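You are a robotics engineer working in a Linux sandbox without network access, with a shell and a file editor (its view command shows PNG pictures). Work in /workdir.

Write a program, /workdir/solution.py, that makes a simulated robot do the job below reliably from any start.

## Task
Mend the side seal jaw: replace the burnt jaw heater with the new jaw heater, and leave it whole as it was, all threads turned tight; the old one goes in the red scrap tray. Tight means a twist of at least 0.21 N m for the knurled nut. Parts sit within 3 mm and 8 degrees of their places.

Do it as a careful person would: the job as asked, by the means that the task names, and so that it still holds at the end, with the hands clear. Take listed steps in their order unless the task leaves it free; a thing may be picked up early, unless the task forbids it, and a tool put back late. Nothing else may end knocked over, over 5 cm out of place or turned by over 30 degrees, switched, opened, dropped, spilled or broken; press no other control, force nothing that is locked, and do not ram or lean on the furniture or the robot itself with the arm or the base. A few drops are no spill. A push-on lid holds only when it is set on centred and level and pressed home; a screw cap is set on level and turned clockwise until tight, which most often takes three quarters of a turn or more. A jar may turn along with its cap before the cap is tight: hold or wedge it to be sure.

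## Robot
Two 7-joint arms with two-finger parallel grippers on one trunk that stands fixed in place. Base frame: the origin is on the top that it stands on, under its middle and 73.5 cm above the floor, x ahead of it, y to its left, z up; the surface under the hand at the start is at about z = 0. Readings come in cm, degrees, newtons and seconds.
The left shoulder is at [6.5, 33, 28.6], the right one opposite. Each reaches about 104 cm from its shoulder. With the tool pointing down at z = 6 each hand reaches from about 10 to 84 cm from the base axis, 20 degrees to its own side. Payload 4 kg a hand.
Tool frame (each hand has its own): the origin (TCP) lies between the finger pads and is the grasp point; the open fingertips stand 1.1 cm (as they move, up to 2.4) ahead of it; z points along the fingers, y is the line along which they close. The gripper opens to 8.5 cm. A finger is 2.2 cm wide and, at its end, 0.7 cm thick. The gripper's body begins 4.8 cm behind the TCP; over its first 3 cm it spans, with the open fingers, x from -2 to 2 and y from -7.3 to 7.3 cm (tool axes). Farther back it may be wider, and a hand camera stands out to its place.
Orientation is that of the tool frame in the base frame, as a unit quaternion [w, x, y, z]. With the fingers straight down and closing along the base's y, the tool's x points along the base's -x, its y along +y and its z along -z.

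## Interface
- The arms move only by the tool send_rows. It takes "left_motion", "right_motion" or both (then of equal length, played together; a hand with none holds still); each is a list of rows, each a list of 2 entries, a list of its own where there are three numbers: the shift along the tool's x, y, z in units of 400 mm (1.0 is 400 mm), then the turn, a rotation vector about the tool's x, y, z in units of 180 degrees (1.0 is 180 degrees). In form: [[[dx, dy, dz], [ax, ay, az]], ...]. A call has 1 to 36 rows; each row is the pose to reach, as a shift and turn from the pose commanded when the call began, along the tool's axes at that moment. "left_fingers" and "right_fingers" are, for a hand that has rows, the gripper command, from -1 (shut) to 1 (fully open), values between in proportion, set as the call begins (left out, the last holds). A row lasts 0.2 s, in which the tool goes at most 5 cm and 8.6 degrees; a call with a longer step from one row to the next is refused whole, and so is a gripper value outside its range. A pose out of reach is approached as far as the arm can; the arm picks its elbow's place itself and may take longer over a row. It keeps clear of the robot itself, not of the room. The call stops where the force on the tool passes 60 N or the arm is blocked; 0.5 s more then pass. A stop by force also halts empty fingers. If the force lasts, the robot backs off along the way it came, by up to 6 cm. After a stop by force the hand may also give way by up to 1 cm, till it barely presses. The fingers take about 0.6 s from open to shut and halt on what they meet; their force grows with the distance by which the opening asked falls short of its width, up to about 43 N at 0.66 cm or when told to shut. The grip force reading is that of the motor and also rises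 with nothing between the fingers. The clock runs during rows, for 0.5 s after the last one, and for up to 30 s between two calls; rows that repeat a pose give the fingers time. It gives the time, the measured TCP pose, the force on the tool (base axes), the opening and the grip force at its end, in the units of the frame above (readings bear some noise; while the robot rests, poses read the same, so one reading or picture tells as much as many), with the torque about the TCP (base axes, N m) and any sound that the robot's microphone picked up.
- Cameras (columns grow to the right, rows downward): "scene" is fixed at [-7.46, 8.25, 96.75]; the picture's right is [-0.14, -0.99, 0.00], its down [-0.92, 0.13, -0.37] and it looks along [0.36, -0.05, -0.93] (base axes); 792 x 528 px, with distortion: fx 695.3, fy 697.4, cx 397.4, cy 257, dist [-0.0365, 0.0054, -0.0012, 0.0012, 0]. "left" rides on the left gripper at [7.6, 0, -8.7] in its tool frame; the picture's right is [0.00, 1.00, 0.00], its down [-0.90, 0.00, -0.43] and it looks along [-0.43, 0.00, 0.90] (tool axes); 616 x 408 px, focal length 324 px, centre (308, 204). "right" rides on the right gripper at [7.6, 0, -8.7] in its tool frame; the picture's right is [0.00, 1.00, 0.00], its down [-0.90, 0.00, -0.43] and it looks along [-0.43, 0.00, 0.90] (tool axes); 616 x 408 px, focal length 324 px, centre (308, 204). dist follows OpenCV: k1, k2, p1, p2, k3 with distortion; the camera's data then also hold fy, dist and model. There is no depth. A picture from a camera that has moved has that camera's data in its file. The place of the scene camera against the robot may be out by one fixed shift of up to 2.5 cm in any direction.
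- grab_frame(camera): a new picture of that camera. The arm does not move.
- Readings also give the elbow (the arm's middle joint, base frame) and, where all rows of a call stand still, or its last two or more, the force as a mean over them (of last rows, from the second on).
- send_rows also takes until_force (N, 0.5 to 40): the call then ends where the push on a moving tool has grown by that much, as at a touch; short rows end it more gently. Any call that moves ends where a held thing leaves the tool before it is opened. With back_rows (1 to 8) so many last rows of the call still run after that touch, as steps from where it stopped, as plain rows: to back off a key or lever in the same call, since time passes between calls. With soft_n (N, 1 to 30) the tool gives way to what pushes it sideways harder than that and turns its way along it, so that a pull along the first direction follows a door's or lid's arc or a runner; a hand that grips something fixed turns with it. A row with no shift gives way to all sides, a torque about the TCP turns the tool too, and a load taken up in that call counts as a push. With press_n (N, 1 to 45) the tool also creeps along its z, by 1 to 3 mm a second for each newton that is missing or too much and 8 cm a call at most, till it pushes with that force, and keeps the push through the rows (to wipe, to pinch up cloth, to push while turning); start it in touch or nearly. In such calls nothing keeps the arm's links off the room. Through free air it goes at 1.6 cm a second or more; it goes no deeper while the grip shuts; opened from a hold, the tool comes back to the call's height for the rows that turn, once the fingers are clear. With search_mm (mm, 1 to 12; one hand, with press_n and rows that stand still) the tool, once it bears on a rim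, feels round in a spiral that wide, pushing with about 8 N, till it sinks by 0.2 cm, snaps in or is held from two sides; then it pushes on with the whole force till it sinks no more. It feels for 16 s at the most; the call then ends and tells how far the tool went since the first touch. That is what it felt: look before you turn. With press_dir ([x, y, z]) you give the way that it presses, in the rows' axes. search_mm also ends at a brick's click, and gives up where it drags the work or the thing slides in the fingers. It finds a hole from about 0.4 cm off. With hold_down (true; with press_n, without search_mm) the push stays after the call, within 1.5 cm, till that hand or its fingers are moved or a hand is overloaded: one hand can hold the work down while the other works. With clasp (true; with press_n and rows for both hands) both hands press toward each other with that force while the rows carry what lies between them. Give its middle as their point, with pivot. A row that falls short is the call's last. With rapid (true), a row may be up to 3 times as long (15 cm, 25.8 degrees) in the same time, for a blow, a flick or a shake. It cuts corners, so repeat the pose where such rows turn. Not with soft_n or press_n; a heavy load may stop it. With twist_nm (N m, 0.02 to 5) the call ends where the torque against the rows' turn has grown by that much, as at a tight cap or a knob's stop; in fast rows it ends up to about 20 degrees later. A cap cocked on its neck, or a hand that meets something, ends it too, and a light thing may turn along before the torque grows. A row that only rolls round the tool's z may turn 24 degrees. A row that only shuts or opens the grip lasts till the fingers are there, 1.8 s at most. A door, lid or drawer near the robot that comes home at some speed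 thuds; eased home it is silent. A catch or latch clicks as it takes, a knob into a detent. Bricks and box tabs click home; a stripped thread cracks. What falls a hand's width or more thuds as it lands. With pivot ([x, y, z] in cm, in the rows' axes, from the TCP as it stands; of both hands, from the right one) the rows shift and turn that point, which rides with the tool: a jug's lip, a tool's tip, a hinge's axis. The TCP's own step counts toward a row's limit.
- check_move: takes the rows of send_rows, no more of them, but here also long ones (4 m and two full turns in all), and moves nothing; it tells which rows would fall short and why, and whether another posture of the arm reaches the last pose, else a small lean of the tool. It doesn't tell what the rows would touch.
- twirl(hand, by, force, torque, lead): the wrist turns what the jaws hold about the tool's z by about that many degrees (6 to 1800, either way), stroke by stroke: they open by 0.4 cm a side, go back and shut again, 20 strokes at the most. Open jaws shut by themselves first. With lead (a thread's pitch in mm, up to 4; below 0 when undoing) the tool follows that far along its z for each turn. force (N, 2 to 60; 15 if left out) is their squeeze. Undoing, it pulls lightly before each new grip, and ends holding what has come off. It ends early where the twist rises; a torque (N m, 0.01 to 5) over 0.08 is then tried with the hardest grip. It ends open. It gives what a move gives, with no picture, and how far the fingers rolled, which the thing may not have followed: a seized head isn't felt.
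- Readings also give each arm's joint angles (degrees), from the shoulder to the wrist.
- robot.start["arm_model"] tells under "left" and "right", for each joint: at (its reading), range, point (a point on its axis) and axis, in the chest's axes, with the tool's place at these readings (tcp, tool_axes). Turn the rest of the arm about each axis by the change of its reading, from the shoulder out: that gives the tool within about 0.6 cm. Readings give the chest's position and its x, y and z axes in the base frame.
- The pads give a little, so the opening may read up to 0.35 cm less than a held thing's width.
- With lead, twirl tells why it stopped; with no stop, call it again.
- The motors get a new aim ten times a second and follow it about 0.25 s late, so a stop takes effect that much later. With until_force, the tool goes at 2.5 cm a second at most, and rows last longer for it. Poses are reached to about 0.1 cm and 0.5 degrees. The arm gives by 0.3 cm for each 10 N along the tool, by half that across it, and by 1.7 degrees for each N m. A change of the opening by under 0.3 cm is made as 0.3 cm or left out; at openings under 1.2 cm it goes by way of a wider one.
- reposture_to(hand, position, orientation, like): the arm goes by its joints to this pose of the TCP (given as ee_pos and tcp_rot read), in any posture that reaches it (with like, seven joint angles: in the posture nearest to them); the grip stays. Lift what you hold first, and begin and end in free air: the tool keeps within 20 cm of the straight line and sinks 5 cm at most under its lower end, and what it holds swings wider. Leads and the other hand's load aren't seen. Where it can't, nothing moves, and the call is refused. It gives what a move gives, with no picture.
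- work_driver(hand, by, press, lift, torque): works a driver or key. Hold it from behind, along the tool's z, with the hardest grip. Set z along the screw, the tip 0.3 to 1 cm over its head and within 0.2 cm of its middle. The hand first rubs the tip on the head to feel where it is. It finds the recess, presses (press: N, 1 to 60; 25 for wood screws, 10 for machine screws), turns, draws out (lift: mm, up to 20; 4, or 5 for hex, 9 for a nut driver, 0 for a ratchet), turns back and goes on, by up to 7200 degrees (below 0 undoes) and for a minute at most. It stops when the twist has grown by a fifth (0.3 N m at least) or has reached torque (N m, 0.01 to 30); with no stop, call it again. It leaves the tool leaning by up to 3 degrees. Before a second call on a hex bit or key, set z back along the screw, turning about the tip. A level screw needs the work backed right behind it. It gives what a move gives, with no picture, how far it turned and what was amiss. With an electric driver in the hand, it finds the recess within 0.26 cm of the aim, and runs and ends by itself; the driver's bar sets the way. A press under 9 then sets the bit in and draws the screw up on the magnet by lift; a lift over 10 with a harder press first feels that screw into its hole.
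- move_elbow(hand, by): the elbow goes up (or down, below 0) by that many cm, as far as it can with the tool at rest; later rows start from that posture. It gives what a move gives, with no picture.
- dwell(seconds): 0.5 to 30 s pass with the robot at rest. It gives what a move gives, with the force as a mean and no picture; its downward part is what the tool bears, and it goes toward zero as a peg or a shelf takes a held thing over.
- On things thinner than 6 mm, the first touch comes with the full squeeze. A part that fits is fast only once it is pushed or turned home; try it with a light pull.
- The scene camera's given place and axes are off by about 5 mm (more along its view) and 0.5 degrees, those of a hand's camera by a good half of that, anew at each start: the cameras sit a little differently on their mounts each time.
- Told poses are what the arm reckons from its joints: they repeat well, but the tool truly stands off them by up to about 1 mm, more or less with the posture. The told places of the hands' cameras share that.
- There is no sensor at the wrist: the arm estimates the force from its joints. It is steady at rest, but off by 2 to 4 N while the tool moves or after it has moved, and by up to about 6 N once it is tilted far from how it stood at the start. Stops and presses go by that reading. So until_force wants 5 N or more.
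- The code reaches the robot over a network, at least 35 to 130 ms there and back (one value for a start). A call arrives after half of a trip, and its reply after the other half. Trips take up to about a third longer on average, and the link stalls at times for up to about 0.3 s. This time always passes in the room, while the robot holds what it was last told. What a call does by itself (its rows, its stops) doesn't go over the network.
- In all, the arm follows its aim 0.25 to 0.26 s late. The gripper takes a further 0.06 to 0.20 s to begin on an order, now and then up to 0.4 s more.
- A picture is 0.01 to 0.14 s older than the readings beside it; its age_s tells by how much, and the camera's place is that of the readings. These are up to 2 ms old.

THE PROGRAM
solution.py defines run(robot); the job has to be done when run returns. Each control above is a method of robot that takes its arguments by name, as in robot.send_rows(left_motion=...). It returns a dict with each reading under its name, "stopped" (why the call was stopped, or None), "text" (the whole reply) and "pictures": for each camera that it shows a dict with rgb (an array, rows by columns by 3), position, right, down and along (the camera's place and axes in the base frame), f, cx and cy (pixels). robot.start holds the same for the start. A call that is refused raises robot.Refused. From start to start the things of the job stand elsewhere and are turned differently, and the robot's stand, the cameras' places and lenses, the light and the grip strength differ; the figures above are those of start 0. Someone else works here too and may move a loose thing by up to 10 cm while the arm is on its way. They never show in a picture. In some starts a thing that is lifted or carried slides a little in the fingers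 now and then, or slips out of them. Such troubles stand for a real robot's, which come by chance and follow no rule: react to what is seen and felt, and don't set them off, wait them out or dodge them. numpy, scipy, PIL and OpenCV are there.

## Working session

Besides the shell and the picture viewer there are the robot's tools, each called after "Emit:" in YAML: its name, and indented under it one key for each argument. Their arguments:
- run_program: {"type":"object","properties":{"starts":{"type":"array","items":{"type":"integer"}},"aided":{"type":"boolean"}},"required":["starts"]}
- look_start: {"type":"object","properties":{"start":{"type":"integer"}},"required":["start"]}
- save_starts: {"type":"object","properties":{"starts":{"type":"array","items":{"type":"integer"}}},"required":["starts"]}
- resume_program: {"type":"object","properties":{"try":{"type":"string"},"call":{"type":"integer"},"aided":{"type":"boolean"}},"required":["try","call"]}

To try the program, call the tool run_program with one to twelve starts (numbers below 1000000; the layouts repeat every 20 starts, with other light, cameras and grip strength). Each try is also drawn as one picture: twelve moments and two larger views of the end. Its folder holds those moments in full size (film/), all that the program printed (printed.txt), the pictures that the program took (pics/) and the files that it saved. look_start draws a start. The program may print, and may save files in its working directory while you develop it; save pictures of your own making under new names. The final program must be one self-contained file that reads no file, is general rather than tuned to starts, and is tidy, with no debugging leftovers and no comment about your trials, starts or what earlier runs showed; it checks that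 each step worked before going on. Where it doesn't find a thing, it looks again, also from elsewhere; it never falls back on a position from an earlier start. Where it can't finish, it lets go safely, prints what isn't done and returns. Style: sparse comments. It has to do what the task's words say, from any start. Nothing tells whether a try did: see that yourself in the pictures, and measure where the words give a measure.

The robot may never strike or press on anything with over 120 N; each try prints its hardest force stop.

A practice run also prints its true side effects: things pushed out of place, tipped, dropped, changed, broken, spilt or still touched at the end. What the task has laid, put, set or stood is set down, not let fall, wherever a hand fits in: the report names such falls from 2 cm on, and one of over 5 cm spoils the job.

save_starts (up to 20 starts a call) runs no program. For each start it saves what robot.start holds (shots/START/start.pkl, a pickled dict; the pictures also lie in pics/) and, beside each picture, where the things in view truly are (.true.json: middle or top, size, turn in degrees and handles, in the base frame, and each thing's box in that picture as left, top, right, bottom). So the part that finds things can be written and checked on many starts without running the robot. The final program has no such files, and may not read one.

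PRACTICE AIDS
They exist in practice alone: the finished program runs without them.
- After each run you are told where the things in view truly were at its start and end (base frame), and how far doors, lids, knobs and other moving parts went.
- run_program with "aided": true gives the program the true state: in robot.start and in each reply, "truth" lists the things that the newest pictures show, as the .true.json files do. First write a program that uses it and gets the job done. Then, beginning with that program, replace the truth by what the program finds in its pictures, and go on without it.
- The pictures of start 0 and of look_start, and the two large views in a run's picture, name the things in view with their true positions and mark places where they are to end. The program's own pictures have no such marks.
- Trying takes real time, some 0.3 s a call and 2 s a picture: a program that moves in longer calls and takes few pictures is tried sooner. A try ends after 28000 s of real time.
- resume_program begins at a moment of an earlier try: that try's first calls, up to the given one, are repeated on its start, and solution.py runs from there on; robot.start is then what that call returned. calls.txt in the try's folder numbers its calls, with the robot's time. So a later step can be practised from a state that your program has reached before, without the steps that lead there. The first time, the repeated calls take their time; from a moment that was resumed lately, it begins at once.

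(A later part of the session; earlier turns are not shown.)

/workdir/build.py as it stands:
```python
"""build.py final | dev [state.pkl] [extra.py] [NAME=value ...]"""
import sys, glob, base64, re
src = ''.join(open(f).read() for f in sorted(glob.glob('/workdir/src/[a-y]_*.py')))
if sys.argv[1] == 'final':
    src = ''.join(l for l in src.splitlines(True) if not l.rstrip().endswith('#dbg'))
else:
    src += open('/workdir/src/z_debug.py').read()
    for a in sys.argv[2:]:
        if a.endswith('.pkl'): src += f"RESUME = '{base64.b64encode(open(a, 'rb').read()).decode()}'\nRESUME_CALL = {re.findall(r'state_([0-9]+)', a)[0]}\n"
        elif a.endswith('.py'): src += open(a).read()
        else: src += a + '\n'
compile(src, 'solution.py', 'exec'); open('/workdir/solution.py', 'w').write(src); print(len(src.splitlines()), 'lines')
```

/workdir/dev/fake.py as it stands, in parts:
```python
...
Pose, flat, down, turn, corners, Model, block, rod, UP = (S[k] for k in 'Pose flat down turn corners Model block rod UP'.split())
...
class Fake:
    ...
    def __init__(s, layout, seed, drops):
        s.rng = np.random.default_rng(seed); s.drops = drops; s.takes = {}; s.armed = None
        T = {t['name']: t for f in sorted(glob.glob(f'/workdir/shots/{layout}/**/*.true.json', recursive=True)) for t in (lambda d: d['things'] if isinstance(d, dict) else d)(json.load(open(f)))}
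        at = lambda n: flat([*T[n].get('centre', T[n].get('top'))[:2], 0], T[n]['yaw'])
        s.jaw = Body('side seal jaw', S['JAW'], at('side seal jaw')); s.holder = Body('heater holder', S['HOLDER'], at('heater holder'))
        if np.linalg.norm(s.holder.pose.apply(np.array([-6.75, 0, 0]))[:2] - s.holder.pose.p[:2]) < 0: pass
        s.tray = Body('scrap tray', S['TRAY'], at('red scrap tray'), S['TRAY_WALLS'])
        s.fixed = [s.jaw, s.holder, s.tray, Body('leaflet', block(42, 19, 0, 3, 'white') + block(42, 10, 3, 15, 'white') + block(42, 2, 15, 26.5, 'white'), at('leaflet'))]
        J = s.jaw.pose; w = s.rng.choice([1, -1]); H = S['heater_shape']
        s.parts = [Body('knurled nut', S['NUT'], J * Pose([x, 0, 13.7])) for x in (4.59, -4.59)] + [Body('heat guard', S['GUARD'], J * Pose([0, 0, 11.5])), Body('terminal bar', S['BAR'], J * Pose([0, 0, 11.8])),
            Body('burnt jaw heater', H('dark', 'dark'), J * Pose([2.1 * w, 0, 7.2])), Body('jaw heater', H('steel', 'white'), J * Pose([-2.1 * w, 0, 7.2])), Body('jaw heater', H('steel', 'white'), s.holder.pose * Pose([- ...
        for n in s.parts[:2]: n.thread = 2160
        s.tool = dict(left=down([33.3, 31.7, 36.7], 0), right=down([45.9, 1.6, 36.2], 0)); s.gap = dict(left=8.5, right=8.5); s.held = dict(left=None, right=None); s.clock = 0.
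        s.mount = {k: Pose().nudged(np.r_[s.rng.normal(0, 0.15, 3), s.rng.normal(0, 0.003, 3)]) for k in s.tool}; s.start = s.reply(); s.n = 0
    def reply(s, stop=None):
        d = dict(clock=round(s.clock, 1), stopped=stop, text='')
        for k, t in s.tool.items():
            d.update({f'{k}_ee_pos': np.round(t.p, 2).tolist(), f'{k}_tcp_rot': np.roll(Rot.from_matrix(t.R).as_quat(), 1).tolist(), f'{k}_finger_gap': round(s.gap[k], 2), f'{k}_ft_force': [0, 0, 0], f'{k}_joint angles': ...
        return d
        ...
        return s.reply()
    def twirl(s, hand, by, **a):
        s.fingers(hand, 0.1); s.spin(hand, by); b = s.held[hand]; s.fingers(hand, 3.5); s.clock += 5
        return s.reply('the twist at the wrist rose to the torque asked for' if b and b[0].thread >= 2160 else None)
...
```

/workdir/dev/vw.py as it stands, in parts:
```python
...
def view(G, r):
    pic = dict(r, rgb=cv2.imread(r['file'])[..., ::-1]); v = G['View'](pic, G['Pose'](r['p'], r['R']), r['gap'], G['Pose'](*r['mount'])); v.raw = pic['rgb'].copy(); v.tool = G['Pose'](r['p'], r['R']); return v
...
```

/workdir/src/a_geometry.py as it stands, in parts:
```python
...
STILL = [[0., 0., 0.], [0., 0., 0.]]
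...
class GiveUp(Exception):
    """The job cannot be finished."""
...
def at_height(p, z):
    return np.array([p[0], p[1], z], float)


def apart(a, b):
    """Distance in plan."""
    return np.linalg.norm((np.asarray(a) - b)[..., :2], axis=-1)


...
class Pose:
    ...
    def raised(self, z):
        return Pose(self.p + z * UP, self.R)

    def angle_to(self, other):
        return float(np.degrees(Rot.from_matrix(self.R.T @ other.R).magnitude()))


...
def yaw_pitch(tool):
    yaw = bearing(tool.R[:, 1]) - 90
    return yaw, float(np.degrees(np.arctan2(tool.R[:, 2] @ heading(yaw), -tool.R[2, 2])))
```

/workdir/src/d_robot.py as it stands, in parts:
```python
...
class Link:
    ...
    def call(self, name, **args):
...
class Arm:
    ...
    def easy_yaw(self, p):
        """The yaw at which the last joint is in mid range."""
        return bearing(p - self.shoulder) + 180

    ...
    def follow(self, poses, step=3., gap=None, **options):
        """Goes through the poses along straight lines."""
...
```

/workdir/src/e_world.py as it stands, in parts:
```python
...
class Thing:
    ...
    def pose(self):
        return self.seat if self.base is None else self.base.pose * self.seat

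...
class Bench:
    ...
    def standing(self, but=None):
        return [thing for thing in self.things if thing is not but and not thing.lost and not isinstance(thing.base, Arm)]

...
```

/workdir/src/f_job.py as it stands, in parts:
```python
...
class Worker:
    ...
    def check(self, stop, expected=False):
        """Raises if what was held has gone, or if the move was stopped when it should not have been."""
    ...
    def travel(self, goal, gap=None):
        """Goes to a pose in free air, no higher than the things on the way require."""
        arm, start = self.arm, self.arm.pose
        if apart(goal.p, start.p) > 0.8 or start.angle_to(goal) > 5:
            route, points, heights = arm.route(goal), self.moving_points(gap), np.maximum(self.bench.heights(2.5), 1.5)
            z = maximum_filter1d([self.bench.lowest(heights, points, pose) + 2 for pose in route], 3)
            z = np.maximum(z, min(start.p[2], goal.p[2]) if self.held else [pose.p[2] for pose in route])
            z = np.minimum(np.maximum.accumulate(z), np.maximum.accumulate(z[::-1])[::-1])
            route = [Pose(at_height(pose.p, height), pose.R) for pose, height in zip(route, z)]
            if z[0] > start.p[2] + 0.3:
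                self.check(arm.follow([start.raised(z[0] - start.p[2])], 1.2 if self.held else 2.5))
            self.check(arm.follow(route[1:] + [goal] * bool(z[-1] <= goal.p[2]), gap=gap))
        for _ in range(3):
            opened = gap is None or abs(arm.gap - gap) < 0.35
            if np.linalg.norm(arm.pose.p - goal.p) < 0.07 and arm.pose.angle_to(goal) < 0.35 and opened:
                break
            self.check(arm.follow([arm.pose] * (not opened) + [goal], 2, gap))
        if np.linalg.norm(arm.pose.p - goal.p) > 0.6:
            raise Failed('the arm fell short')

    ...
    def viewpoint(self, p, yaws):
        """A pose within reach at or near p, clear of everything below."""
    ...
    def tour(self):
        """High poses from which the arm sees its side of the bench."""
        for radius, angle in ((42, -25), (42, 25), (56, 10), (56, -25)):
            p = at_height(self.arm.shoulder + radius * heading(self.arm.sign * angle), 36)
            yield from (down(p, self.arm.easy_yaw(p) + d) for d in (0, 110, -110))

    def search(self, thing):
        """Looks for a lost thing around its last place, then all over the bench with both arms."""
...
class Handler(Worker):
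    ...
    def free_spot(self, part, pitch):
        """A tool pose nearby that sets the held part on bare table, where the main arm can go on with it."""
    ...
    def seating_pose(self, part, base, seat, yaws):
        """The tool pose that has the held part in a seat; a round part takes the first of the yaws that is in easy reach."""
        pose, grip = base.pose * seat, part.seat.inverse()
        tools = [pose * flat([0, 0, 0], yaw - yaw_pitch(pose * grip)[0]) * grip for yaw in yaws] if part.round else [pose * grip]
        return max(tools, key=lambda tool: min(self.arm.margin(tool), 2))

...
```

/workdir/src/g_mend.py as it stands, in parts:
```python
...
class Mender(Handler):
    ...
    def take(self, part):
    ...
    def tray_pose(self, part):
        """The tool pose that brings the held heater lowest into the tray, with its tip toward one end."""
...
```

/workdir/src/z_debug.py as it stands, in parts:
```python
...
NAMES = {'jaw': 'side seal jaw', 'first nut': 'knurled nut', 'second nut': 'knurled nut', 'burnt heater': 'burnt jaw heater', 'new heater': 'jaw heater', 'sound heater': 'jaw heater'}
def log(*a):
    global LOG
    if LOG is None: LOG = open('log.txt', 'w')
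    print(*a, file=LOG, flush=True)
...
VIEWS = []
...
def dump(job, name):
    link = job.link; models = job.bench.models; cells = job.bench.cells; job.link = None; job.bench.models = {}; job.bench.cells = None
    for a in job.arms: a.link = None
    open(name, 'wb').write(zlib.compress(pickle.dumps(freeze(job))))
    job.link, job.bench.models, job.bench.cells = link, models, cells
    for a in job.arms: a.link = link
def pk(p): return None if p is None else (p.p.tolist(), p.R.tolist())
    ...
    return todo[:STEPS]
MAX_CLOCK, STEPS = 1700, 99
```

View /tmp/m.png

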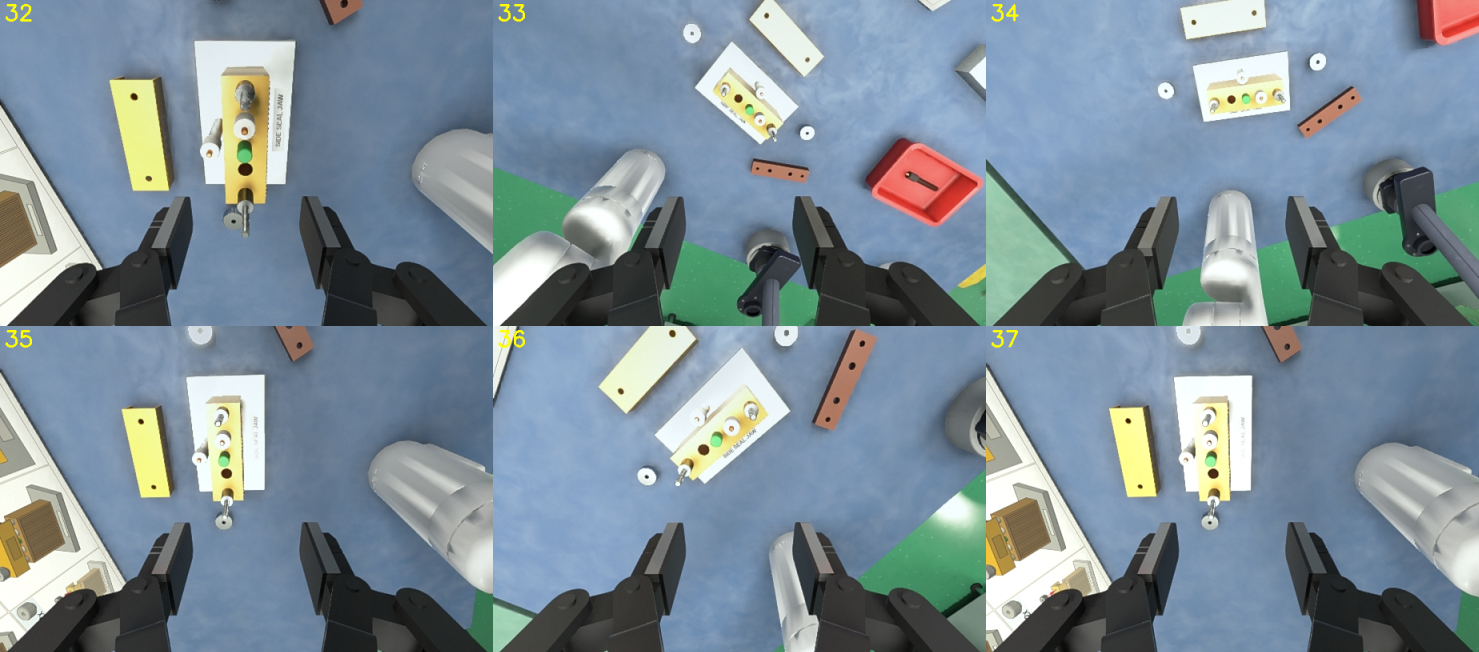

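```bash
cd /workdir; grep -h 'height\|insert\|twirl' runs/014_start{0,3,4,5}/log.txt | cut -c1-150 | sed 's/u \[.*score/../' | awk '{$1=$1};1' | cut -c1-120 | head -48; grep -h 'sight\|shows\|hold\|calibrate' runs/014_start*/log.txt | grep -v BIG | python3 -c "
import sys,re,collections,numpy as np
D=collections.defaultdict(list)
for l in sys.stdin:
    m=re.match(r'(\w+) (.*?) ?([0-9.]*) ?([a-z ]*) \[.*score ([0-9.-]+) sup ([0-9.]+)',l)
    k=re.sub(r'first |second | [0-9].*| \[.*','',l.strip()); s=re.search(r'score ([0-9.-]+) sup ([0-9.]+)',l); p=re.match(r'shows \D+([0-9.]+)',l)
    if s: D[k].append((float(s[1]),float(s[2]),float(p[1]) if p else 0))
for k,v in sorted(D.items()): print(k,len(v),np.min(v,0),np.median(v,0))"
```

```text
insert 0 0.09 new heater [27.9, 16.2, 7.29] .. 0.00 err [0.1, -0.1, 0.09] tilt 0
heights [[0.68, 7.16], [0.68, 7.18], [0.31, 8.92]] 0.83 jaw [28.73, 14.38, -0.0] .. 0.00 err [0.03, -0.02, 0.0] tilt 0 d
height 7.18 jaw [28.73, 14.38, -0.0] .. 0.00 err [0.03, -0.02, 0.0] tilt 0 dyaw -0.2
insert 0 -0.03 terminal bar [28.78, 14.43, 11.77] .. 0.00 err [-0.02, 0.03, -0.03] tilt 0 dyaw -0.3
heights [[0.75, 11.77], [0.76, 11.78], [0.62, 12.4]] 0.71 jaw [28.75, 14.42, -0.0] .. 0.00 err [0.05, 0.02, 0.0] tilt 0 
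height 11.78 jaw [28.75, 14.42, -0.0] .. 0.00 err [0.05, 0.02, 0.0] tilt 0 dyaw -0.3
insert 0 -0.00 heat guard [28.8, 14.4, 11.5] .. 0.00 err [-0.0, -0.0, -0.1] tilt 0 dyaw -0.3
heights [[0.89, 11.48], [0.89, 11.49], [0.89, 11.49]] 0.90 jaw [28.78, 14.38, -0.0] .. 0.00 err [0.08, -0.02, 0.0] tilt 
height 11.49 jaw [28.78, 14.38, -0.0] .. 0.00 err [0.08, -0.02, 0.0] tilt 0 dyaw -0.4
insert 0 -0.04 first nut [26.76, 18.57, 14.26] .. 0.00 err [-0.04, -0.03, -0.04] tilt 0
324 t622.8 twirl l n [26.86, 18.65, 15.42] yp[-156.0, 0.0] g4.16 F[0.1, -0.2, 0.7] J[21, 7, -14, 132, 3, 40, -61] the tw
heights [[0.7, 13.76], [0.74, 13.77], [0.23, 14.85]] 0.66 jaw [28.81, 14.39, -0.0] .. 0.00 err [0.01, -0.11, 0.0] tilt 0
height 13.77 jaw [28.81, 14.39, -0.0] .. 0.00 err [0.01, -0.11, 0.0] tilt 0 dyaw -0.6
insert 0 -0.10 second nut [30.67, 10.28, 14.2] .. 0.00 err [-0.03, -0.02, -0.1] tilt 0
378 t761.4 twirl l n [30.73, 10.29, 15.35] yp[-167.0, 0.0] g4.12 F[-0.2, 0.1, 1.1] J[71, 18, 36, 121, -15, 46, -39] the 
heights [[0.9, 13.64], [0.9, 13.66], [0.79, 13.97]] 0.89 jaw [28.81, 14.4, -0.0] .. 0.00 err [0.01, 0.0, 0.0] tilt 0 dya
height 13.66 jaw [28.81, 14.4, -0.0] .. 0.00 err [0.01, 0.0, 0.0] tilt 0 dyaw -0.6
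insert 0 0.13 new heater [32.63, 33.22, 7.33] .. 0.00 err [0.03, 0.02, 0.13] tilt 0
heights [[0.68, 7.28], [0.7, 7.31], [0.26, 8.99]] 0.73 jaw [31.42, 31.46, -0.0] .. 0.00 err [0.02, 0.06, 0.0] tilt 0 dya
height 7.31 jaw [31.42, 31.46, -0.0] .. 0.00 err [0.02, 0.06, 0.0] tilt 0 dyaw -0.0
insert 0 -0.04 terminal bar [31.43, 31.4, 11.76] .. 0.00 err [-0.07, 0.0, -0.04] tilt 0 dyaw -0.2
heights [[0.9, 11.74], [0.64, 12.46], [0.55, 12.52]] 0.87 jaw [31.45, 31.44, -0.0] .. 0.00 err [0.05, 0.04, 0.0] tilt 0 
height 11.74 jaw [31.45, 31.44, -0.0] .. 0.00 err [0.05, 0.04, 0.0] tilt 0 dyaw -0.1
insert 0 -0.04 heat guard [31.49, 31.41, 11.46] .. 0.00 err [-0.01, 0.01, -0.14] tilt 0 dyaw 0.2
heights [[0.86, 11.53], [0.86, 11.53], [0.87, 11.52]] 0.82 jaw [31.49, 31.44, -0.0] .. 0.00 err [0.09, 0.04, 0.0] tilt 0
height 11.52 jaw [31.49, 31.44, -0.0] .. 0.00 err [0.09, 0.04, 0.0] tilt 0 dyaw 0.1
insert 0 0.00 first nut [34.03, 35.21, 14.3] .. 0.00 err [-0.07, 0.01, 0.0] tilt 0
337 t634.0 twirl l n [34.03, 35.24, 15.38] yp[-129.0, 0.0] g4.24 F[-0.3, 0.1, -0.8] J[25, 11, 34, 130, -9, 42, -35] the 
heights [[0.94, 13.64], [0.92, 13.66], [0.92, 13.68]] 0.87 jaw [31.48, 31.46, -0.0] .. 0.00 err [0.08, 0.06, 0.0] tilt 0
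height 13.64 jaw [31.48, 31.46, -0.0] .. 0.00 err [0.08, 0.06, 0.0] tilt 0 dyaw 0.3
insert 0 0.70 second nut [28.81, 27.65, 15.0] .. 0.00 err [0.01, -0.05, -0.0] tilt 0
insert 1 0.05 second nut [28.76, 27.69, 14.35] .. 0.00 err [-0.04, -0.01, 0.05] tilt 0
391 t772.8 twirl l n [28.77, 27.69, 15.36] yp[-127.0, 1.0] g4.24 F[0.0, 0.6, -0.8] J[-14, 6, -28, 135, 4, 40, -69] the t
heights [[0.65, 13.74], [0.66, 13.74], [0.18, 14.79]] 0.60 jaw [31.46, 31.42, -0.0] .. 0.00 err [0.06, 0.02, 0.0] tilt 0
height 13.74 jaw [31.46, 31.42, -0.0] .. 0.00 err [0.06, 0.02, 0.0] tilt 0 dyaw 0.3
insert 0 -0.58 new heater [31.87, 8.18, 6.62] .. 0.00 err [-0.73, 0.98, -0.58] tilt 0 BIG
self.insert(part, self.jaw, self.loose_seat(part), part.entry, yaws)
File "solution.py", line 986, in insert
insert 0 -0.61 new heater [31.89, 8.07, 6.59] .. 0.00 err [-0.71, 0.97, -0.61] tilt 0 BIG
self.insert(part, self.jaw, self.loose_seat(part), part.entry, yaws)
File "solution.py", line 986, in insert
insert 0 5.78 new heater [32.69, 7.13, 12.98] .. 0.00 err [-0.11, 0.13, -0.22] tilt 0
insert 1 -0.02 new heater [32.49, 7.24, 7.18] .. 0.00 err [-0.01, 0.04, -0.02] tilt 1
heights [[0.65, 7.33], [0.65, 7.35], [0.22, 8.51]] 0.73 jaw [33.82, 5.44, 0.0] .. 0.00 err [0.02, -0.06, 0.0] tilt 0 dya
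height 7.35 jaw [33.82, 5.44, 0.0] .. 0.00 err [0.02, -0.06, 0.0] tilt 0 dyaw -0.3
insert 0 -0.02 terminal bar [33.89, 5.42, 11.78] .. 0.00 err [-0.01, 0.02, -0.02] tilt 0 dyaw -0.3
heights [[0.88, 11.76], [0.88, 11.77], [0.58, 12.62]] 0.82 jaw [33.86, 5.43, -0.0] .. 0.00 err [0.06, -0.07, 0.0] tilt 0
height 11.77 jaw [33.86, 5.43, -0.0] .. 0.00 err [0.06, -0.07, 0.0] tilt 0 dyaw -0.3
calibrate jaw 6 [0.72 0.81 0.  ] [0.83 0.87 0.  ]
hold burnt heater 6 [0.55 0.61 0.  ] [0.56  0.655 0.   ]
hold heat guard 14 [0.71 0.7  0.  ] [0.83 0.84 0.  ]
hold new heater 15 [0.23 0.31 0.  ] [0.47 0.6  0.  ]
hold nut 31 [0.44 0.65 0.  ] [0.65 0.79 0.  ]
hold terminal bar 15 [0.62 0.64 0.  ] [0.82 0.9  0.  ]
shows burnt heater 6 [0.7  0.71 0.46] [0.79  0.78  0.705]
shows heat guard 10 [0.77 0.75 0.75] [0.87  0.845 0.87 ]
shows new heater 7 [0.76 0.77 0.02] [0.86 0.87 0.6 ]
shows nut 20 [0.54 0.62 0.62] [0.8   0.81  0.735]
shows terminal bar 10 [0.75 0.76 0.65] [0.895 0.92  0.94 ]
sight burnt heater 10 [0.55 0.68 0.  ] [0.6  0.77 0.  ]
sight heat guard 10 [0.86 0.91 0.  ] [0.92 0.93 0.  ]
sight heater holder 11 [0.8  0.93 0.  ] [0.93 0.94 0.  ]
sight jaw 85 [0.68 0.68 0.  ] [0.86 0.87 0.  ]
sight nut 20 [0.64 0.65 0.  ] [0.71 0.75 0.  ]
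sight scrap tray 6 [0.7  0.66 0.  ] [0.735 0.715 0.   ]
sight terminal bar 10 [0.87 0.83 0.  ] [0.97 0.98 0.  ]
survey heater holder 7 [0.76 0.67 0.  ] [0.81 0.79 0.  ]
```

```bash
cd /workdir; python3 - <<'E'
s=open('src/f_job.py').read()
s=s.replace("""        for _ in range(3):
            opened = gap is None or abs(arm.gap - gap) < 0.35
            if np.linalg.norm(arm.pose.p - goal.p) < 0.07 and arm.pose.angle_to(goal) < 0.35 and opened:
                break""","""        for tolerance in (0.12, 0.2, 0.4):
            opened = gap is None or abs(arm.gap - gap) < 0.35
            if np.linalg.norm(arm.pose.p - goal.p) < tolerance and arm.pose.angle_to(goal) < 5 * tolerance and opened:
                break""")
open('src/f_job.py','w').write(s)
s=open('src/z_debug.py').read()
s=s.replace("MAX_CLOCK, STEPS = 1700, 99","""MAX_CLOCK, STEPS = 1700, 99
CARRY = dict(part=None, left=None, count={}); PLAN = {}
_send = Arm.send
def send(arm, rows, gap=None, **options):
    '''Practice only: opens the fingers after a planned length of the nth carry of a part.'''
    part = JOB[0].held if JOB else None
    if part is not CARRY['part']:
        CARRY['part'], CARRY['left'] = part, None
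        if part:
            n = CARRY['count'][part.name] = CARRY['count'].get(part.name, 0) + 1; CARRY['left'] = PLAN.get((part.name, n))
    if part and CARRY['left'] is not None and not options and gap is None:
        P = np.array([[0, 0, 0]] + [r[0] for r in rows], float); way = np.cumsum(np.linalg.norm(np.diff(P, axis=0), axis=1))
        if way[-1] >= CARRY['left']:
            k = int(np.searchsorted(way, CARRY['left'])); CARRY['left'] = None
            stop = _send(arm, rows[:k + 1])
            if stop: return stop
            log('INJECT', part.name, np.round(part.pose.p, 1).tolist()); _send(arm, [STILL] * 2, arm.gap + 0.6); _send(arm, [STILL], 0)
            return 'the held thing left the tool (injected)'
        CARRY['left'] -= way[-1]
    return _send(arm, rows, gap, **options)
Arm.send = send
def seeded(job): return np.random.default_rng(int(abs(sum(job.link.state['left_ee_pos']) * 1e3 + sum(job.link.state['right_ee_pos']) * 1e5 + job.link.robot.start['pictures']['left']['rgb'].sum())))
""")
open('src/z_debug.py','w').write(s)
E
cat > dev/x_drops.py <<'E'
def experiment(job, todo):
    rng = seeded(job); REC = []
    def views(p, z, swings):
        out = []
        for d in swings:
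            job.travel(job.viewpoint(at_height(p, z), [job.arm.easy_yaw(p) + d]), 8.5); job.arm.view(); out.append(len(VIEWS) - 1)
        return out
    def trial(part):
        PLAN[(part.name, 1)] = rng.uniform(4, 27) if part not in (job.new, job.burnt) else rng.uniform(8, 65)
        try:
            job.take(part)
            if part is job.new: job.travel(job.seating_pose(part, job.jaw, part.home, [job.arm.easy_yaw(job.jaw.pose.p)]).raised(8))
            elif part is job.burnt: job.travel(job.viewpoint(job.tray.pose.p + 18 * UP, [yaw_pitch(job.tray_pose(part))[0]]))
            else: job.travel(job.free_spot(part, 0).raised(3))
            CARRY['left'] = 0; job.check(job.arm.send([STILL]))
        except Failed as why:
            log('FAILED', why)
            if not part.lost: raise GiveUp(str(why))
        last = part.seat; job.link.call('dwell', seconds=3)
        job.arm.follow([job.arm.pose.raised(max(0, 22 - job.arm.pose.p[2]))], gap=8.5)
        first = views(last.p, 24, (-100, 0, 100)); known = [t.pose.p for t in job.bench.standing(part) if NAMES.get(t.name, t.name) == NAMES.get(part.name, part.name)]
        def truly(ks):
            c = [t for k in ks for t in VIEWS[k]['truth'] if t['name'] == NAMES.get(part.name, part.name) and all(np.linalg.norm(t['centre'] - q) > 1 for q in known)]
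            return c[-1] if c else None
        t = truly(first); more = []
        if t is None:
            for tool in itertools.islice(job.tour(), 9):
                job.travel(tool, 8.5); job.arm.view(); more.append(len(VIEWS) - 1); t = truly(more)
                if t: break
        close = views(np.array(t['centre']), t['centre'][2] + 12, (-100, 0, 100)) if t else []
        t = truly(close) or t
        dump(job, f'drop_{len(REC)}.pkl'); REC.append(dict(part=part.name, last=pk(last), first=first, more=more, close=close, truth=t))
        import json; json.dump(REC, open('drops.json', 'w')); log('DROP', REC[-1])
        if t:
            a = np.radians(t['tilt']); R = turn('z', t['yaw']) @ turn('x', t['tilt'])
            part.seat, part.lost = Pose(t['centre'], R), False
            if t['centre'][2] > 8 and apart(t['centre'], job.jaw.pose.p) < 9: raise GiveUp('in the way')
    return todo[:2] + [(p.name, functools.partial(trial, p)) for p in (*job.nuts, job.guard, job.bar)] + [('tell', job.tell_heaters_apart)] + [(p.name, functools.partial(trial, p)) for p in (job.burnt, job.new)]
E
python3 - <<'E'
s=open('/workdir/dev/fake.py').read()
s=s.replace("s.start = s.reply(); s.n = 0","s.start = s.reply(); s.n = 0; s.start['pictures'] = dict(left=dict(rgb=np.array([seed])))")
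s=s.replace("    def twirl(","    def dwell(s, seconds): return s.reply()\n    def twirl(")
open('/workdir/dev/fake.py','w').write(s)
E
python3 build.py dev dev/x_drops.py; (timeout 550 python3 dev/fake.py 0 2>&1 | tail -12) & (timeout 550 python3 dev/fake.py 3 5 2>&1 | tail -12 > /tmp/o3); wait; cat /tmp/o3
```

```text
1454 lines
   [knurled nut falls 19.0 to [32.3 23.1  0.8] up [-0. -0.  1.]]
   [knurled nut falls 21.6 to [35.8  3.4  0.8] up [ 0. -0.  1.]]
   [heat guard falls 3.0 to [18.8  9.   1.4] up [0. 0. 1.]]
   [terminal bar falls 5.4 to [28.5 12.7 11.8] up [ 0. -0.  1.]]
Stopped: in the way. Not done: terminal bar; tell; burnt heater; new heater.
clock 346 cpu 15 views 38 [('knurl', [13.1, 1.4, 0.8], 1.0, 0.0), ('knurl', [-6.2, 6.9, 0.8], 1.0, 0.0), ('heat ', [0.6, -11.4, 1.4], 1.0, 0), ('termi', [1.5, -1.0, 11.8], 1.0, 0), ('burnt', [-38.4, 2.4, 7.2], 1.0, 0), ('jaw h', [2.1, 0.0, 7.2], 1.0, 0), ('jaw h', [32.2, 0.2, 5.0], 1.0, 0)]
   [knurled nut falls 15.1 to [36.5 38.5  2. ] up [-0. -0.  1.]]
   [knurled nut falls 11.0 to [36.8 22.2  0.8] up [ 0. -0.  1.]]
   [heat guard falls 12.3 to [42.7 30.6  1.4] up [ 0. -0.  1.]]
   [terminal bar falls 7.3 to [29.  17.6  0.8] up [-0.  0.  1.]]
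   [burnt jaw heater falls 10.5 to [31.6 10.5  0.8] up [1. 0. 0.]]
   [jaw heater falls 17.6 to [37.7 20.9  2.2] up [ 1. -0. -0.]]
The heater is replaced and both nuts are tight.
clock 429 cpu 17 views 55 [('knurl', [4.5, 9.7, 0.8], 1.0, 0.0), ('knurl', [-8.7, 0.2, 2.0], 1.0, 0.0), ('heat ', [-5.7, 9.7, 1.4], 1.0, 0), ('termi', [12.8, 6.0, 0.8], 1.0, 0), ('burnt', [-22.5, 1.1, 0.8], 0.0, 0), ('jaw h', [2.1, -0.0, 7.2], 1.0, 0), ('jaw h', [5.1, 11.3, 2.2], -0.0, 0)]
```

Emit:
run_program:
  starts: [6,7,8,9,10,11,12,13,14,15,16,17]
  aided: true

```text
start 6: the program ran to its end; ended at 462 s after 207 calls; force stops 0; side effects: jaw guard was dropped, not set down; jaw nut was dropped, not set down; jaw nut was dropped, not set down; picture: runs/015_start6/film.png
truly, at the start (base frame, cm): side seal jaw middle [13.3, 3.5, 7.2], turned -71.0 degrees; jaw heater middle [36.4, -8.8, 5.0], turned -81.0 degrees; heat guard middle [13.3, 3.5, 11.5], turned -71.0 degrees; knurled nut middle [11.7, 7.9, 13.7], turned -71.0 degrees; knurled nut middle [14.8, -0.8, 13.7], turned -71.0 degrees; red scrap tray top [20.5, -22.0, 0.4], turned -90.0 degrees; heater holder middle [37.5, -15.5, 1.7], turned -81.0 degrees; leaflet middle [55.7, -1.0, 13.3], turned -90.0 degrees; scrap tray middle [20.5, -22.0, 2.5], turned -90.0 degrees
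truly, at the end (base frame, cm): side seal jaw middle [13.2, 3.5, 7.2], turned -71.0 degrees; jaw heater middle [36.5, -8.9, 5.0], turned -89.0 degrees; terminal bar middle [13.3, 3.5, 11.8], turned -71.0 degrees; heat guard middle [28.5, -2.7, 1.4], turned -92.0 degrees; knurled nut middle [25.1, 0.6, 0.8], turned -114.0 degrees; knurled nut middle [11.5, -8.1, 0.8], turned 143.0 degrees; red scrap tray top [20.5, -22.0, 0.4], turned -90.0 degrees; scrap tray middle [20.5, -22.0, 2.5], turned -90.0 degrees; heater holder middle [37.5, -15.5, 1.7], turned -82.0 degrees
Stopped: in the way. Not done: terminal bar; tell; burnt heater; new heater.

start 7: the program ran to its end; ended at 555 s after 258 calls; force stops 0; side effects: jaw nut was dropped, not set down; jaw nut was dropped, not set down; jaw terminal was dropped, not set down; picture: runs/015_start7/film.png
truly, at the start (base frame, cm): side seal jaw middle [22.2, 19.8, 7.2], turned -29.0 degrees; jaw heater middle [39.8, -10.3, 5.0], turned -79.0 degrees; jaw heater middle [24.0, 18.8, 7.2], turned -29.0 degrees; heat guard middle [22.2, 19.8, 11.5], turned -29.0 degrees; knurled nut middle [18.2, 22.0, 13.7], turned -29.0 degrees; knurled nut middle [26.2, 17.6, 13.7], turned -29.0 degrees; burnt jaw heater middle [20.4, 20.8, 7.2], turned -29.0 degrees; red scrap tray top [25.5, -22.0, 0.4], turned -90.0 degrees; leaflet middle [59.2, 5.8, 13.3], turned -89.0 degrees; heater holder middle [41.2, -16.9, 1.7], turned -79.0 degrees
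truly, at the end (base frame, cm): side seal jaw middle [22.2, 19.7, 7.2], turned -28.0 degrees; jaw heater middle [37.1, -5.8, 4.3], turned -82.0 degrees; jaw heater middle [24.0, 18.7, 7.2], turned -28.0 degrees; heat probe middle [22.2, 19.7, 7.9], turned -28.0 degrees; terminal bar middle [31.0, 24.0, 0.8], turned -56.0 degrees; heat guard middle [16.9, 10.1, 1.4], turned -33.0 degrees; knurled nut middle [-1.9, 9.0, 0.8], turned 144.0 degrees; knurled nut middle [32.4, 15.7, 0.8], turned 79.0 degrees; burnt jaw heater middle [20.3, 20.8, 7.2], turned 5.0 degrees; red scrap tray top [25.5, -22.0, 0.4], turned -90.0 degrees; heater holder middle [41.2, -16.9, 1.7], turned -79.0 degrees; leaflet middle [59.2, 5.8, 13.3], turned -89.0 degrees; scrap tray middle [25.5, -22.0, 2.5], turned -90.0 degrees
The heater is replaced and both nuts are tight.

start 8: the program ran to its end; ended at 615 s after 271 calls; force stops 0; side effects: none; picture: runs/015_start8/film.png
truly, at the start (base frame, cm): side seal jaw middle [35.0, 11.6, 7.2], turned -90.0 degrees; jaw heater middle [43.0, -3.1, 5.0], turned -105.0 degrees; terminal bar middle [35.0, 11.6, 11.8], turned -90.0 degrees; heat guard middle [35.0, 11.6, 11.5], turned -90.0 degrees; knurled nut middle [35.0, 16.2, 13.7], turned -90.0 degrees; knurled nut middle [35.1, 7.0, 13.7], turned -90.0 degrees; red scrap tray top [25.5, -12.0, 0.4], turned -90.0 degrees; leaflet middle [60.6, 19.9, 13.3], turned -87.0 degrees; heater holder middle [41.3, -9.7, 1.7], turned -105.0 degrees; scrap tray middle [25.5, -12.0, 2.5], turned -90.0 degrees
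truly, at the end (base frame, cm): 
The heater is replaced and both nuts are tight.

start 9: the program ran to its end; ended at 554 s after 251 calls; force stops 0; side effects: jaw guard was dropped, not set down; jaw terminal was dropped, not set down; jaw nut was dropped, not set down; picture: runs/015_start9/film.png
truly, at the start (base frame, cm): side seal jaw middle [22.7, 16.3, 7.2], turned -138.0 degrees; jaw heater middle [51.0, -9.7, 5.0], turned -118.0 degrees; jaw heater middle [21.2, 14.9, 7.2], turned -138.0 degrees; heat probe middle [22.7, 16.3, 7.9], turned -138.0 degrees; terminal bar middle [22.7, 16.3, 11.8], turned -138.0 degrees; heat guard middle [22.7, 16.3, 11.5], turned -138.0 degrees; knurled nut middle [26.1, 19.4, 13.7], turned -138.0 degrees; knurled nut middle [19.4, 13.2, 13.7], turned -138.0 degrees; burnt jaw heater middle [24.3, 17.7, 7.2], turned -138.0 degrees; red scrap tray top [30.5, -12.0, 0.4], turned -90.0 degrees; scrap tray middle [30.5, -12.0, 2.5], turned -90.0 degrees; heater holder middle [47.8, -15.7, 1.7], turned -118.0 degrees; leaflet middle [59.0, 20.8, 13.3], turned -94.0 degrees
truly, at the end (base frame, cm): side seal jaw middle [22.8, 16.2, 7.2], turned -138.0 degrees; jaw heater middle [51.0, -9.6, 5.0], turned -118.0 degrees; jaw heater middle [21.3, 14.8, 7.2], turned -138.0 degrees; heat probe middle [22.8, 16.2, 7.9], turned -138.0 degrees; terminal bar middle [32.3, 5.8, 0.8], turned -153.0 degrees; heat guard middle [35.8, 2.7, 1.4], turned -153.0 degrees; knurled nut middle [35.0, 28.3, 0.8], turned -103.0 degrees; knurled nut middle [31.2, 18.1, 2.2], turned 88.0 degrees; burnt jaw heater middle [34.9, -11.3, 4.7], turned -90.0 degrees; red scrap tray top [30.4, -12.6, 0.4], turned -90.0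 degrees; heater holder middle [47.8, -15.7, 1.7], turned -118.0 degrees; scrap tray middle [30.4, -12.6, 2.5], turned -90.0 degrees; leaflet middle [59.0, 20.8, 13.3], turned -94.0 degrees
The heater is replaced and both nuts are tight.

start 10: the program ran to its end; ended at 483 s after 189 calls; force stops 0; side effects: none; picture: runs/015_start10/film.png
truly, at the start (base frame, cm): side seal jaw middle [28.6, 1.2, 7.2], turned -146.0 degrees; jaw heater middle [43.2, -13.8, 5.0], turned -103.0 degrees; jaw heater middle [26.9, 0.0, 7.2], turned -146.0 degrees; heat probe middle [28.6, 1.2, 7.9], turned -146.0 degrees; heat guard middle [28.6, 1.2, 11.5], turned -146.0 degrees; knurled nut middle [32.4, 3.8, 13.7], turned -146.0 degrees; knurled nut middle [24.8, -1.4, 13.7], turned -146.0 degrees; burnt jaw heater middle [30.4, 2.4, 7.2], turned -146.0 degrees; heater holder middle [41.7, -20.4, 1.7], turned -103.0 degrees; leaflet middle [60.0, 6.6, 13.3], turned -93.0 degrees; scrap tray middle [25.5, -22.0, 2.5], turned -90.0 degrees
truly, at the end (base frame, cm): 
Stopped: the terminal bar does not stay put. Not done: terminal bar; tell; burnt heater; new heater.

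start 11: the program ran to its end; ended at 539 s after 246 calls; force stops 0; side effects: none; picture: runs/015_start11/film.png
truly, at the start (base frame, cm): side seal jaw middle [26.7, 13.1, 7.2], turned -129.0 degrees; jaw heater middle [45.6, -13.8, 5.0], turned -101.0 degrees; terminal bar middle [26.7, 13.1, 11.8], turned -129.0 degrees; heat guard middle [26.7, 13.1, 11.5], turned -129.0 degrees; knurled nut middle [29.6, 16.7, 13.7], turned -129.0 degrees; knurled nut middle [23.8, 9.5, 13.7], turned -129.0 degrees; red scrap tray top [25.5, -17.0, 0.4], turned -90.0 degrees; leaflet middle [57.5, 22.4, 13.3], turned -79.0 degrees; heater holder middle [44.3, -20.4, 1.7], turned -101.0 degrees; scrap tray middle [25.5, -17.0, 2.5], turned -90.0 degrees
truly, at the end (base frame, cm): side seal jaw middle [26.7, 13.1, 7.2], turned -129.0 degrees; jaw heater middle [31.9, 8.4, 4.3], turned -91.0 degrees; jaw heater middle [25.4, 11.4, 7.2], turned -129.0 degrees; heat probe middle [26.7, 13.1, 7.9], turned -129.0 degrees; terminal bar middle [35.2, 22.6, 1.4], turned -40.0 degrees; heat guard middle [35.1, 4.5, 1.4], turned -125.0 degrees; knurled nut middle [32.4, 21.1, 0.8], turned 91.0 degrees; knurled nut middle [21.3, 1.1, 0.8], turned -20.0 degrees; burnt jaw heater middle [25.0, -17.1, 4.7], turned -91.0 degrees; red scrap tray top [25.5, -17.0, 0.4], turned -90.0 degrees; leaflet middle [57.5, 22.4, 13.3], turned -79.0 degrees; scrap tray middle [25.5, -17.0, 2.5], turned -90.0 degrees; heater holder middle [44.3, -20.4, 1.7], turned -101.0 degrees
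The heater is replaced and both nuts are tight.

start 12: the program ran to its end; ended at 405 s after 176 calls; force stops 0; side effects: none; picture: runs/015_start12/film.png
truly, at the start (base frame, cm): side seal jaw middle [42.2, 4.0, 7.2], turned -106.0 degrees; jaw heater middle [40.2, -14.6, 5.0], turned -68.0 degrees; jaw heater middle [41.6, 2.0, 7.2], turned -106.0 degrees; terminal bar middle [42.2, 4.0, 11.8], turned -106.0 degrees; heat guard middle [42.2, 4.0, 11.5], turned -106.0 degrees; knurled nut middle [43.5, 8.4, 13.7], turned -106.0 degrees; knurled nut middle [40.9, -0.4, 13.7], turned -106.0 degrees; burnt jaw heater middle [42.8, 6.0, 7.2], turned -106.0 degrees; red scrap tray top [22.7, -6.9, 0.4], turned 47.0 degrees; heater holder middle [42.7, -20.8, 1.7], turned -68.0 degrees; scrap tray middle [22.7, -6.9, 2.5], turned 47.0 degrees; leaflet middle [60.5, 9.6, 13.3], turned -90.0 degrees
truly, at the end (base frame, cm): side seal jaw middle [42.2, 4.0, 7.2], turned -106.0 degrees; jaw heater middle [40.2, -14.6, 5.0], turned -68.0 degrees; jaw heater middle [41.6, 2.0, 7.2], turned -106.0 degrees; terminal bar middle [42.2, 4.0, 11.8], turned -106.0 degrees; heat guard middle [42.2, 3.9, 11.6], turned -105.0 degrees; knurled nut middle [28.0, 22.4, 0.8], turned -17.0 degrees; knurled nut middle [32.7, 5.8, 0.8], turned -48.0 degrees; red scrap tray top [22.7, -6.9, 0.4], turned 47.0 degrees; leaflet middle [60.5, 9.6, 13.3], turned -90.0 degrees; scrap tray middle [22.7, -6.9, 2.5], turned 47.0 degrees; heater holder middle [42.7, -20.8, 1.7], turned -68.0 degrees
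Stopped: in the way. Not done: heat guard; terminal bar; tell; burnt heater; new heater.

start 13: the program ran to its end; ended at 588 s after 268 calls; force stops 0; side effects: jaw guard was dropped, not set down; jaw terminal was dropped, not set down; jaw nut was dropped, not set down; picture: runs/015_start13/film.png
truly, at the start (base frame, cm): side seal jaw middle [26.2, 29.3, 7.2], turned -49.0 degrees; jaw heater middle [47.8, -6.7, 5.0], turned -92.0 degrees; jaw heater middle [27.5, 27.7, 7.2], turned -49.0 degrees; heat probe middle [26.2, 29.3, 7.9], turned -49.0 degrees; terminal bar middle [26.2, 29.3, 11.8], turned -49.0 degrees; heat guard middle [26.2, 29.3, 11.5], turned -49.0 degrees; knurled nut middle [23.2, 32.8, 13.7], turned -49.0 degrees; knurled nut middle [29.2, 25.8, 13.7], turned -49.0 degrees; burnt jaw heater middle [24.8, 30.9, 7.2], turned -49.0 degrees; red scrap tray top [28.1, 2.3, 0.4], turned -91.0 degrees; scrap tray middle [28.1, 2.3, 2.5], turned -91.0 degrees; heater holder middle [47.5, -13.5, 1.7], turned -92.0 degrees; leaflet middle [62.7, 26.9, 13.3], turned -88.0 degrees
truly, at the end (base frame, cm): side seal jaw middle [26.2, 29.3, 7.2], turned -49.0 degrees; jaw heater middle [48.5, -0.5, 0.7], turned 122.0 degrees; jaw heater middle [27.5, 27.7, 7.2], turned -48.0 degrees; heat probe middle [26.2, 29.3, 7.9], turned -49.0 degrees; terminal bar middle [33.7, 32.8, 2.0], turned -48.0 degrees; heat guard middle [37.4, 28.5, 1.4], turned -53.0 degrees; knurled nut middle [15.3, 21.2, 0.8], turned -156.0 degrees; knurled nut middle [44.0, 15.0, 0.8], turned 123.0 degrees; burnt jaw heater middle [25.3, 26.2, 5.7], turned -88.0 degrees; red scrap tray top [28.1, 2.3, 0.4], turned -91.0 degrees; heater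 holder middle [47.5, -13.5, 1.7], turned -92.0 degrees; scrap tray middle [28.1, 2.3, 2.5], turned -91.0 degrees; leaflet middle [62.7, 26.9, 13.3], turned -88.0 degrees
The heater is replaced and both nuts are tight.

start 14: the program ran to its end; ended at 384 s after 159 calls; force stops 0; side effects: none; picture: runs/015_start14/film.png
truly, at the start (base frame, cm): side seal jaw middle [30.0, 30.4, 7.2], turned -111.0 degrees; jaw heater middle [42.3, -1.4, 5.0], turned -53.0 degrees; jaw heater middle [29.3, 28.5, 7.2], turned -111.0 degrees; heat probe middle [30.0, 30.4, 7.9], turned -111.0 degrees; terminal bar middle [30.0, 30.4, 11.8], turned -111.0 degrees; heat guard middle [30.0, 30.4, 11.5], turned -111.0 degrees; knurled nut middle [31.7, 34.7, 13.7], turned -111.0 degrees; knurled nut middle [28.4, 26.1, 13.7], turned -111.0 degrees; burnt jaw heater middle [30.8, 32.4, 7.2], turned -111.0 degrees; red scrap tray top [30.5, -7.0, 0.4], turned -90.0 degrees; scrap tray middle [30.5, -7.0, 2.5], turned -90.0 degrees; heater holder middle [46.4, -6.8, 1.7], turned -53.0 degrees; leaflet middle [53.6, 32.9, 13.3], turned -100.0 degrees
truly, at the end (base frame, cm): side seal jaw middle [30.0, 30.4, 7.2], turned -111.0 degrees; jaw heater middle [42.3, -1.4, 5.0], turned -53.0 degrees; jaw heater middle [29.3, 28.5, 7.2], turned -109.0 degrees; heat probe middle [30.1, 30.4, 7.9], turned -111.0 degrees; terminal bar middle [30.1, 30.5, 11.8], turned -112.0 degrees; heat guard middle [30.4, 33.0, 12.4], turned -112.0 degrees; knurled nut middle [33.7, 42.4, 0.8], turned 101.0 degrees; knurled nut middle [28.8, 16.4, 0.8], turned 32.0 degrees; burnt jaw heater middle [30.8, 32.4, 7.2], turned -110.0 degrees; red scrap tray top [30.5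, -7.0, 0.4], turned -90.0 degrees; leaflet middle [53.6, 32.9, 13.3], turned -100.0 degrees
Stopped: in the way. Not done: heat guard; terminal bar; tell; burnt heater; new heater.

start 15: the program ran to its end; ended at 544 s after 254 calls; force stops 0; side effects: jaw nut was dropped, not set down; jaw terminal was dropped, not set down; jaw guard was dropped, not set down; picture: runs/015_start15/film.png
truly, at the start (base frame, cm): side seal jaw middle [33.4, 0.2, 7.2], turned -168.0 degrees; jaw heater middle [47.0, -16.3, 5.0], turned -107.0 degrees; jaw heater middle [31.4, -0.2, 7.2], turned -168.0 degrees; heat probe middle [33.4, 0.2, 7.9], turned -168.0 degrees; heat guard middle [33.4, 0.2, 11.5], turned -168.0 degrees; knurled nut middle [37.9, 1.2, 13.7], turned -168.0 degrees; knurled nut middle [28.9, -0.8, 13.7], turned -168.0 degrees; burnt jaw heater middle [35.5, 0.6, 7.2], turned -168.0 degrees; red scrap tray top [30.5, -27.0, 0.4], turned -90.0 degrees; heater holder middle [45.0, -22.8, 1.7], turned -107.0 degrees; scrap tray middle [30.5, -27.0, 2.5], turned -90.0 degrees; leaflet middle [63.0, -5.0, 13.3], turned -94.0 degrees
truly, at the end (base frame, cm): side seal jaw middle [33.4, 0.2, 7.2], turned -168.0 degrees; jaw heater middle [49.4, -6.7, 0.7], turned 148.0 degrees; jaw heater middle [31.4, -0.3, 7.2], turned -168.0 degrees; heat probe middle [33.4, 0.2, 7.9], turned -168.0 degrees; heat guard middle [27.8, 16.7, 1.4], turned -159.0 degrees; knurled nut middle [53.0, 11.9, 1.4], turned 5.0 degrees; knurled nut middle [23.8, -7.0, 1.4], turned -142.0 degrees; burnt jaw heater middle [34.0, -7.2, 4.3], turned -149.0 degrees; red scrap tray top [30.5, -27.0, 0.4], turned -90.0 degrees; leaflet middle [63.0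, -5.0, 13.3], turned -95.0 degrees; heater holder middle [45.0, -22.8, 1.7], turned -107.0 degrees; scrap tray middle [30.5, -27.0, 2.5], turned -90.0 degrees
The heater is replaced and both nuts are tight.

start 16: the program ran to its end; ended at 545 s after 247 calls; force stops 0; side effects: jaw heater burnt was dropped, not set down; picture: runs/015_start16/film.png
truly, at the start (base frame, cm): side seal jaw middle [24.0, 19.0, 7.2], turned -113.0 degrees; jaw heater middle [37.8, 1.9, 5.0], turned -67.0 degrees; terminal bar middle [24.0, 19.0, 11.8], turned -113.0 degrees; heat guard middle [24.0, 19.0, 11.5], turned -113.0 degrees; knurled nut middle [25.8, 23.3, 13.7], turned -113.0 degrees; knurled nut middle [22.2, 14.8, 13.7], turned -113.0 degrees; red scrap tray top [25.5, -12.0, 0.4], turned -90.0 degrees; heater holder middle [40.4, -4.3, 1.7], turned -67.0 degrees; leaflet middle [59.7, 16.9, 13.3], turned -86.0 degrees; scrap tray middle [25.5, -12.0, 2.5], turned -90.0 degrees
truly, at the end (base frame, cm): side seal jaw middle [24.0, 19.0, 7.2], turned -113.0 degrees; jaw heater middle [30.9, 15.9, 1.4], turned -133.0 degrees; jaw heater middle [23.2, 17.1, 7.2], turned -113.0 degrees; heat probe middle [24.0, 19.0, 7.9], turned -113.0 degrees; terminal bar middle [33.7, 23.5, 0.8], turned -106.0 degrees; heat guard middle [43.1, 16.5, 1.4], turned -128.0 degrees; knurled nut middle [28.4, 3.8, 0.8], turned -23.0 degrees; knurled nut middle [30.0, 9.4, 0.8], turned -33.0 degrees; burnt jaw heater middle [24.8, 21.0, 7.2], turned -106.0 degrees; red scrap tray top [25.5, -12.0, 0.4], turned -90.0 degrees; leaflet middle [59.7, 16.9, 13.3], turned -86.0 degrees; heater holder middle [40.4, -4.3, 1.7], turned -67.0 degrees; scrap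 tray middle [25.5, -12.0, 2.5], turned -90.0 degrees
The heater is replaced and both nuts are tight.

start 17: the program ran to its end; ended at 379 s after 160 calls; force stops 0; side effects: none; picture: runs/015_start17/film.png
truly, at the start (base frame, cm): side seal jaw middle [33.4, 11.4, 7.2], turned -117.0 degrees; jaw heater middle [41.8, -17.9, 5.0], turned -84.0 degrees; jaw heater middle [32.5, 9.5, 7.2], turned -117.0 degrees; terminal bar middle [33.4, 11.4, 11.8], turned -117.0 degrees; heat guard middle [33.4, 11.4, 11.5], turned -117.0 degrees; knurled nut middle [35.5, 15.5, 13.7], turned -117.0 degrees; knurled nut middle [31.3, 7.3, 13.7], turned -117.0 degrees; burnt jaw heater middle [34.4, 13.2, 7.2], turned -117.0 degrees; red scrap tray top [29.2, -11.0, 0.4], turned 85.0 degrees; scrap tray middle [29.2, -11.0, 2.5], turned 85.0 degrees; leaflet middle [61.2, -1.4, 13.3], turned -89.0 degrees; heater holder middle [42.6, -24.6, 1.7], turned -84.0 degrees
truly, at the end (base frame, cm): side seal jaw middle [33.4, 11.4, 7.2], turned -117.0 degrees; jaw heater middle [41.8, -17.9, 5.0], turned -84.0 degrees; jaw heater middle [32.4, 9.5, 7.2], turned -117.0 degrees; terminal bar middle [33.3, 11.4, 11.8], turned -117.0 degrees; heat guard middle [33.4, 11.4, 11.6], turned -117.0 degrees; knurled nut middle [38.8, 23.0, 0.8], turned 138.0 degrees; knurled nut middle [35.6, 8.2, 2.2], turned 40.0 degrees; burnt jaw heater middle [34.3, 13.3, 7.2], turned -117.0 degrees; red scrap tray top [29.2, -11.0, 0.4], turned 85.0 degrees; scrap tray middle [29.2, -11.0, 2.5], turned 85.0 degrees; leaflet middle [61.2, -1.4, 13.3], turned -89.0 degrees
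Stopped: in the way. Not done: heat guard; terminal bar; tell; burnt heater; new heater.
```

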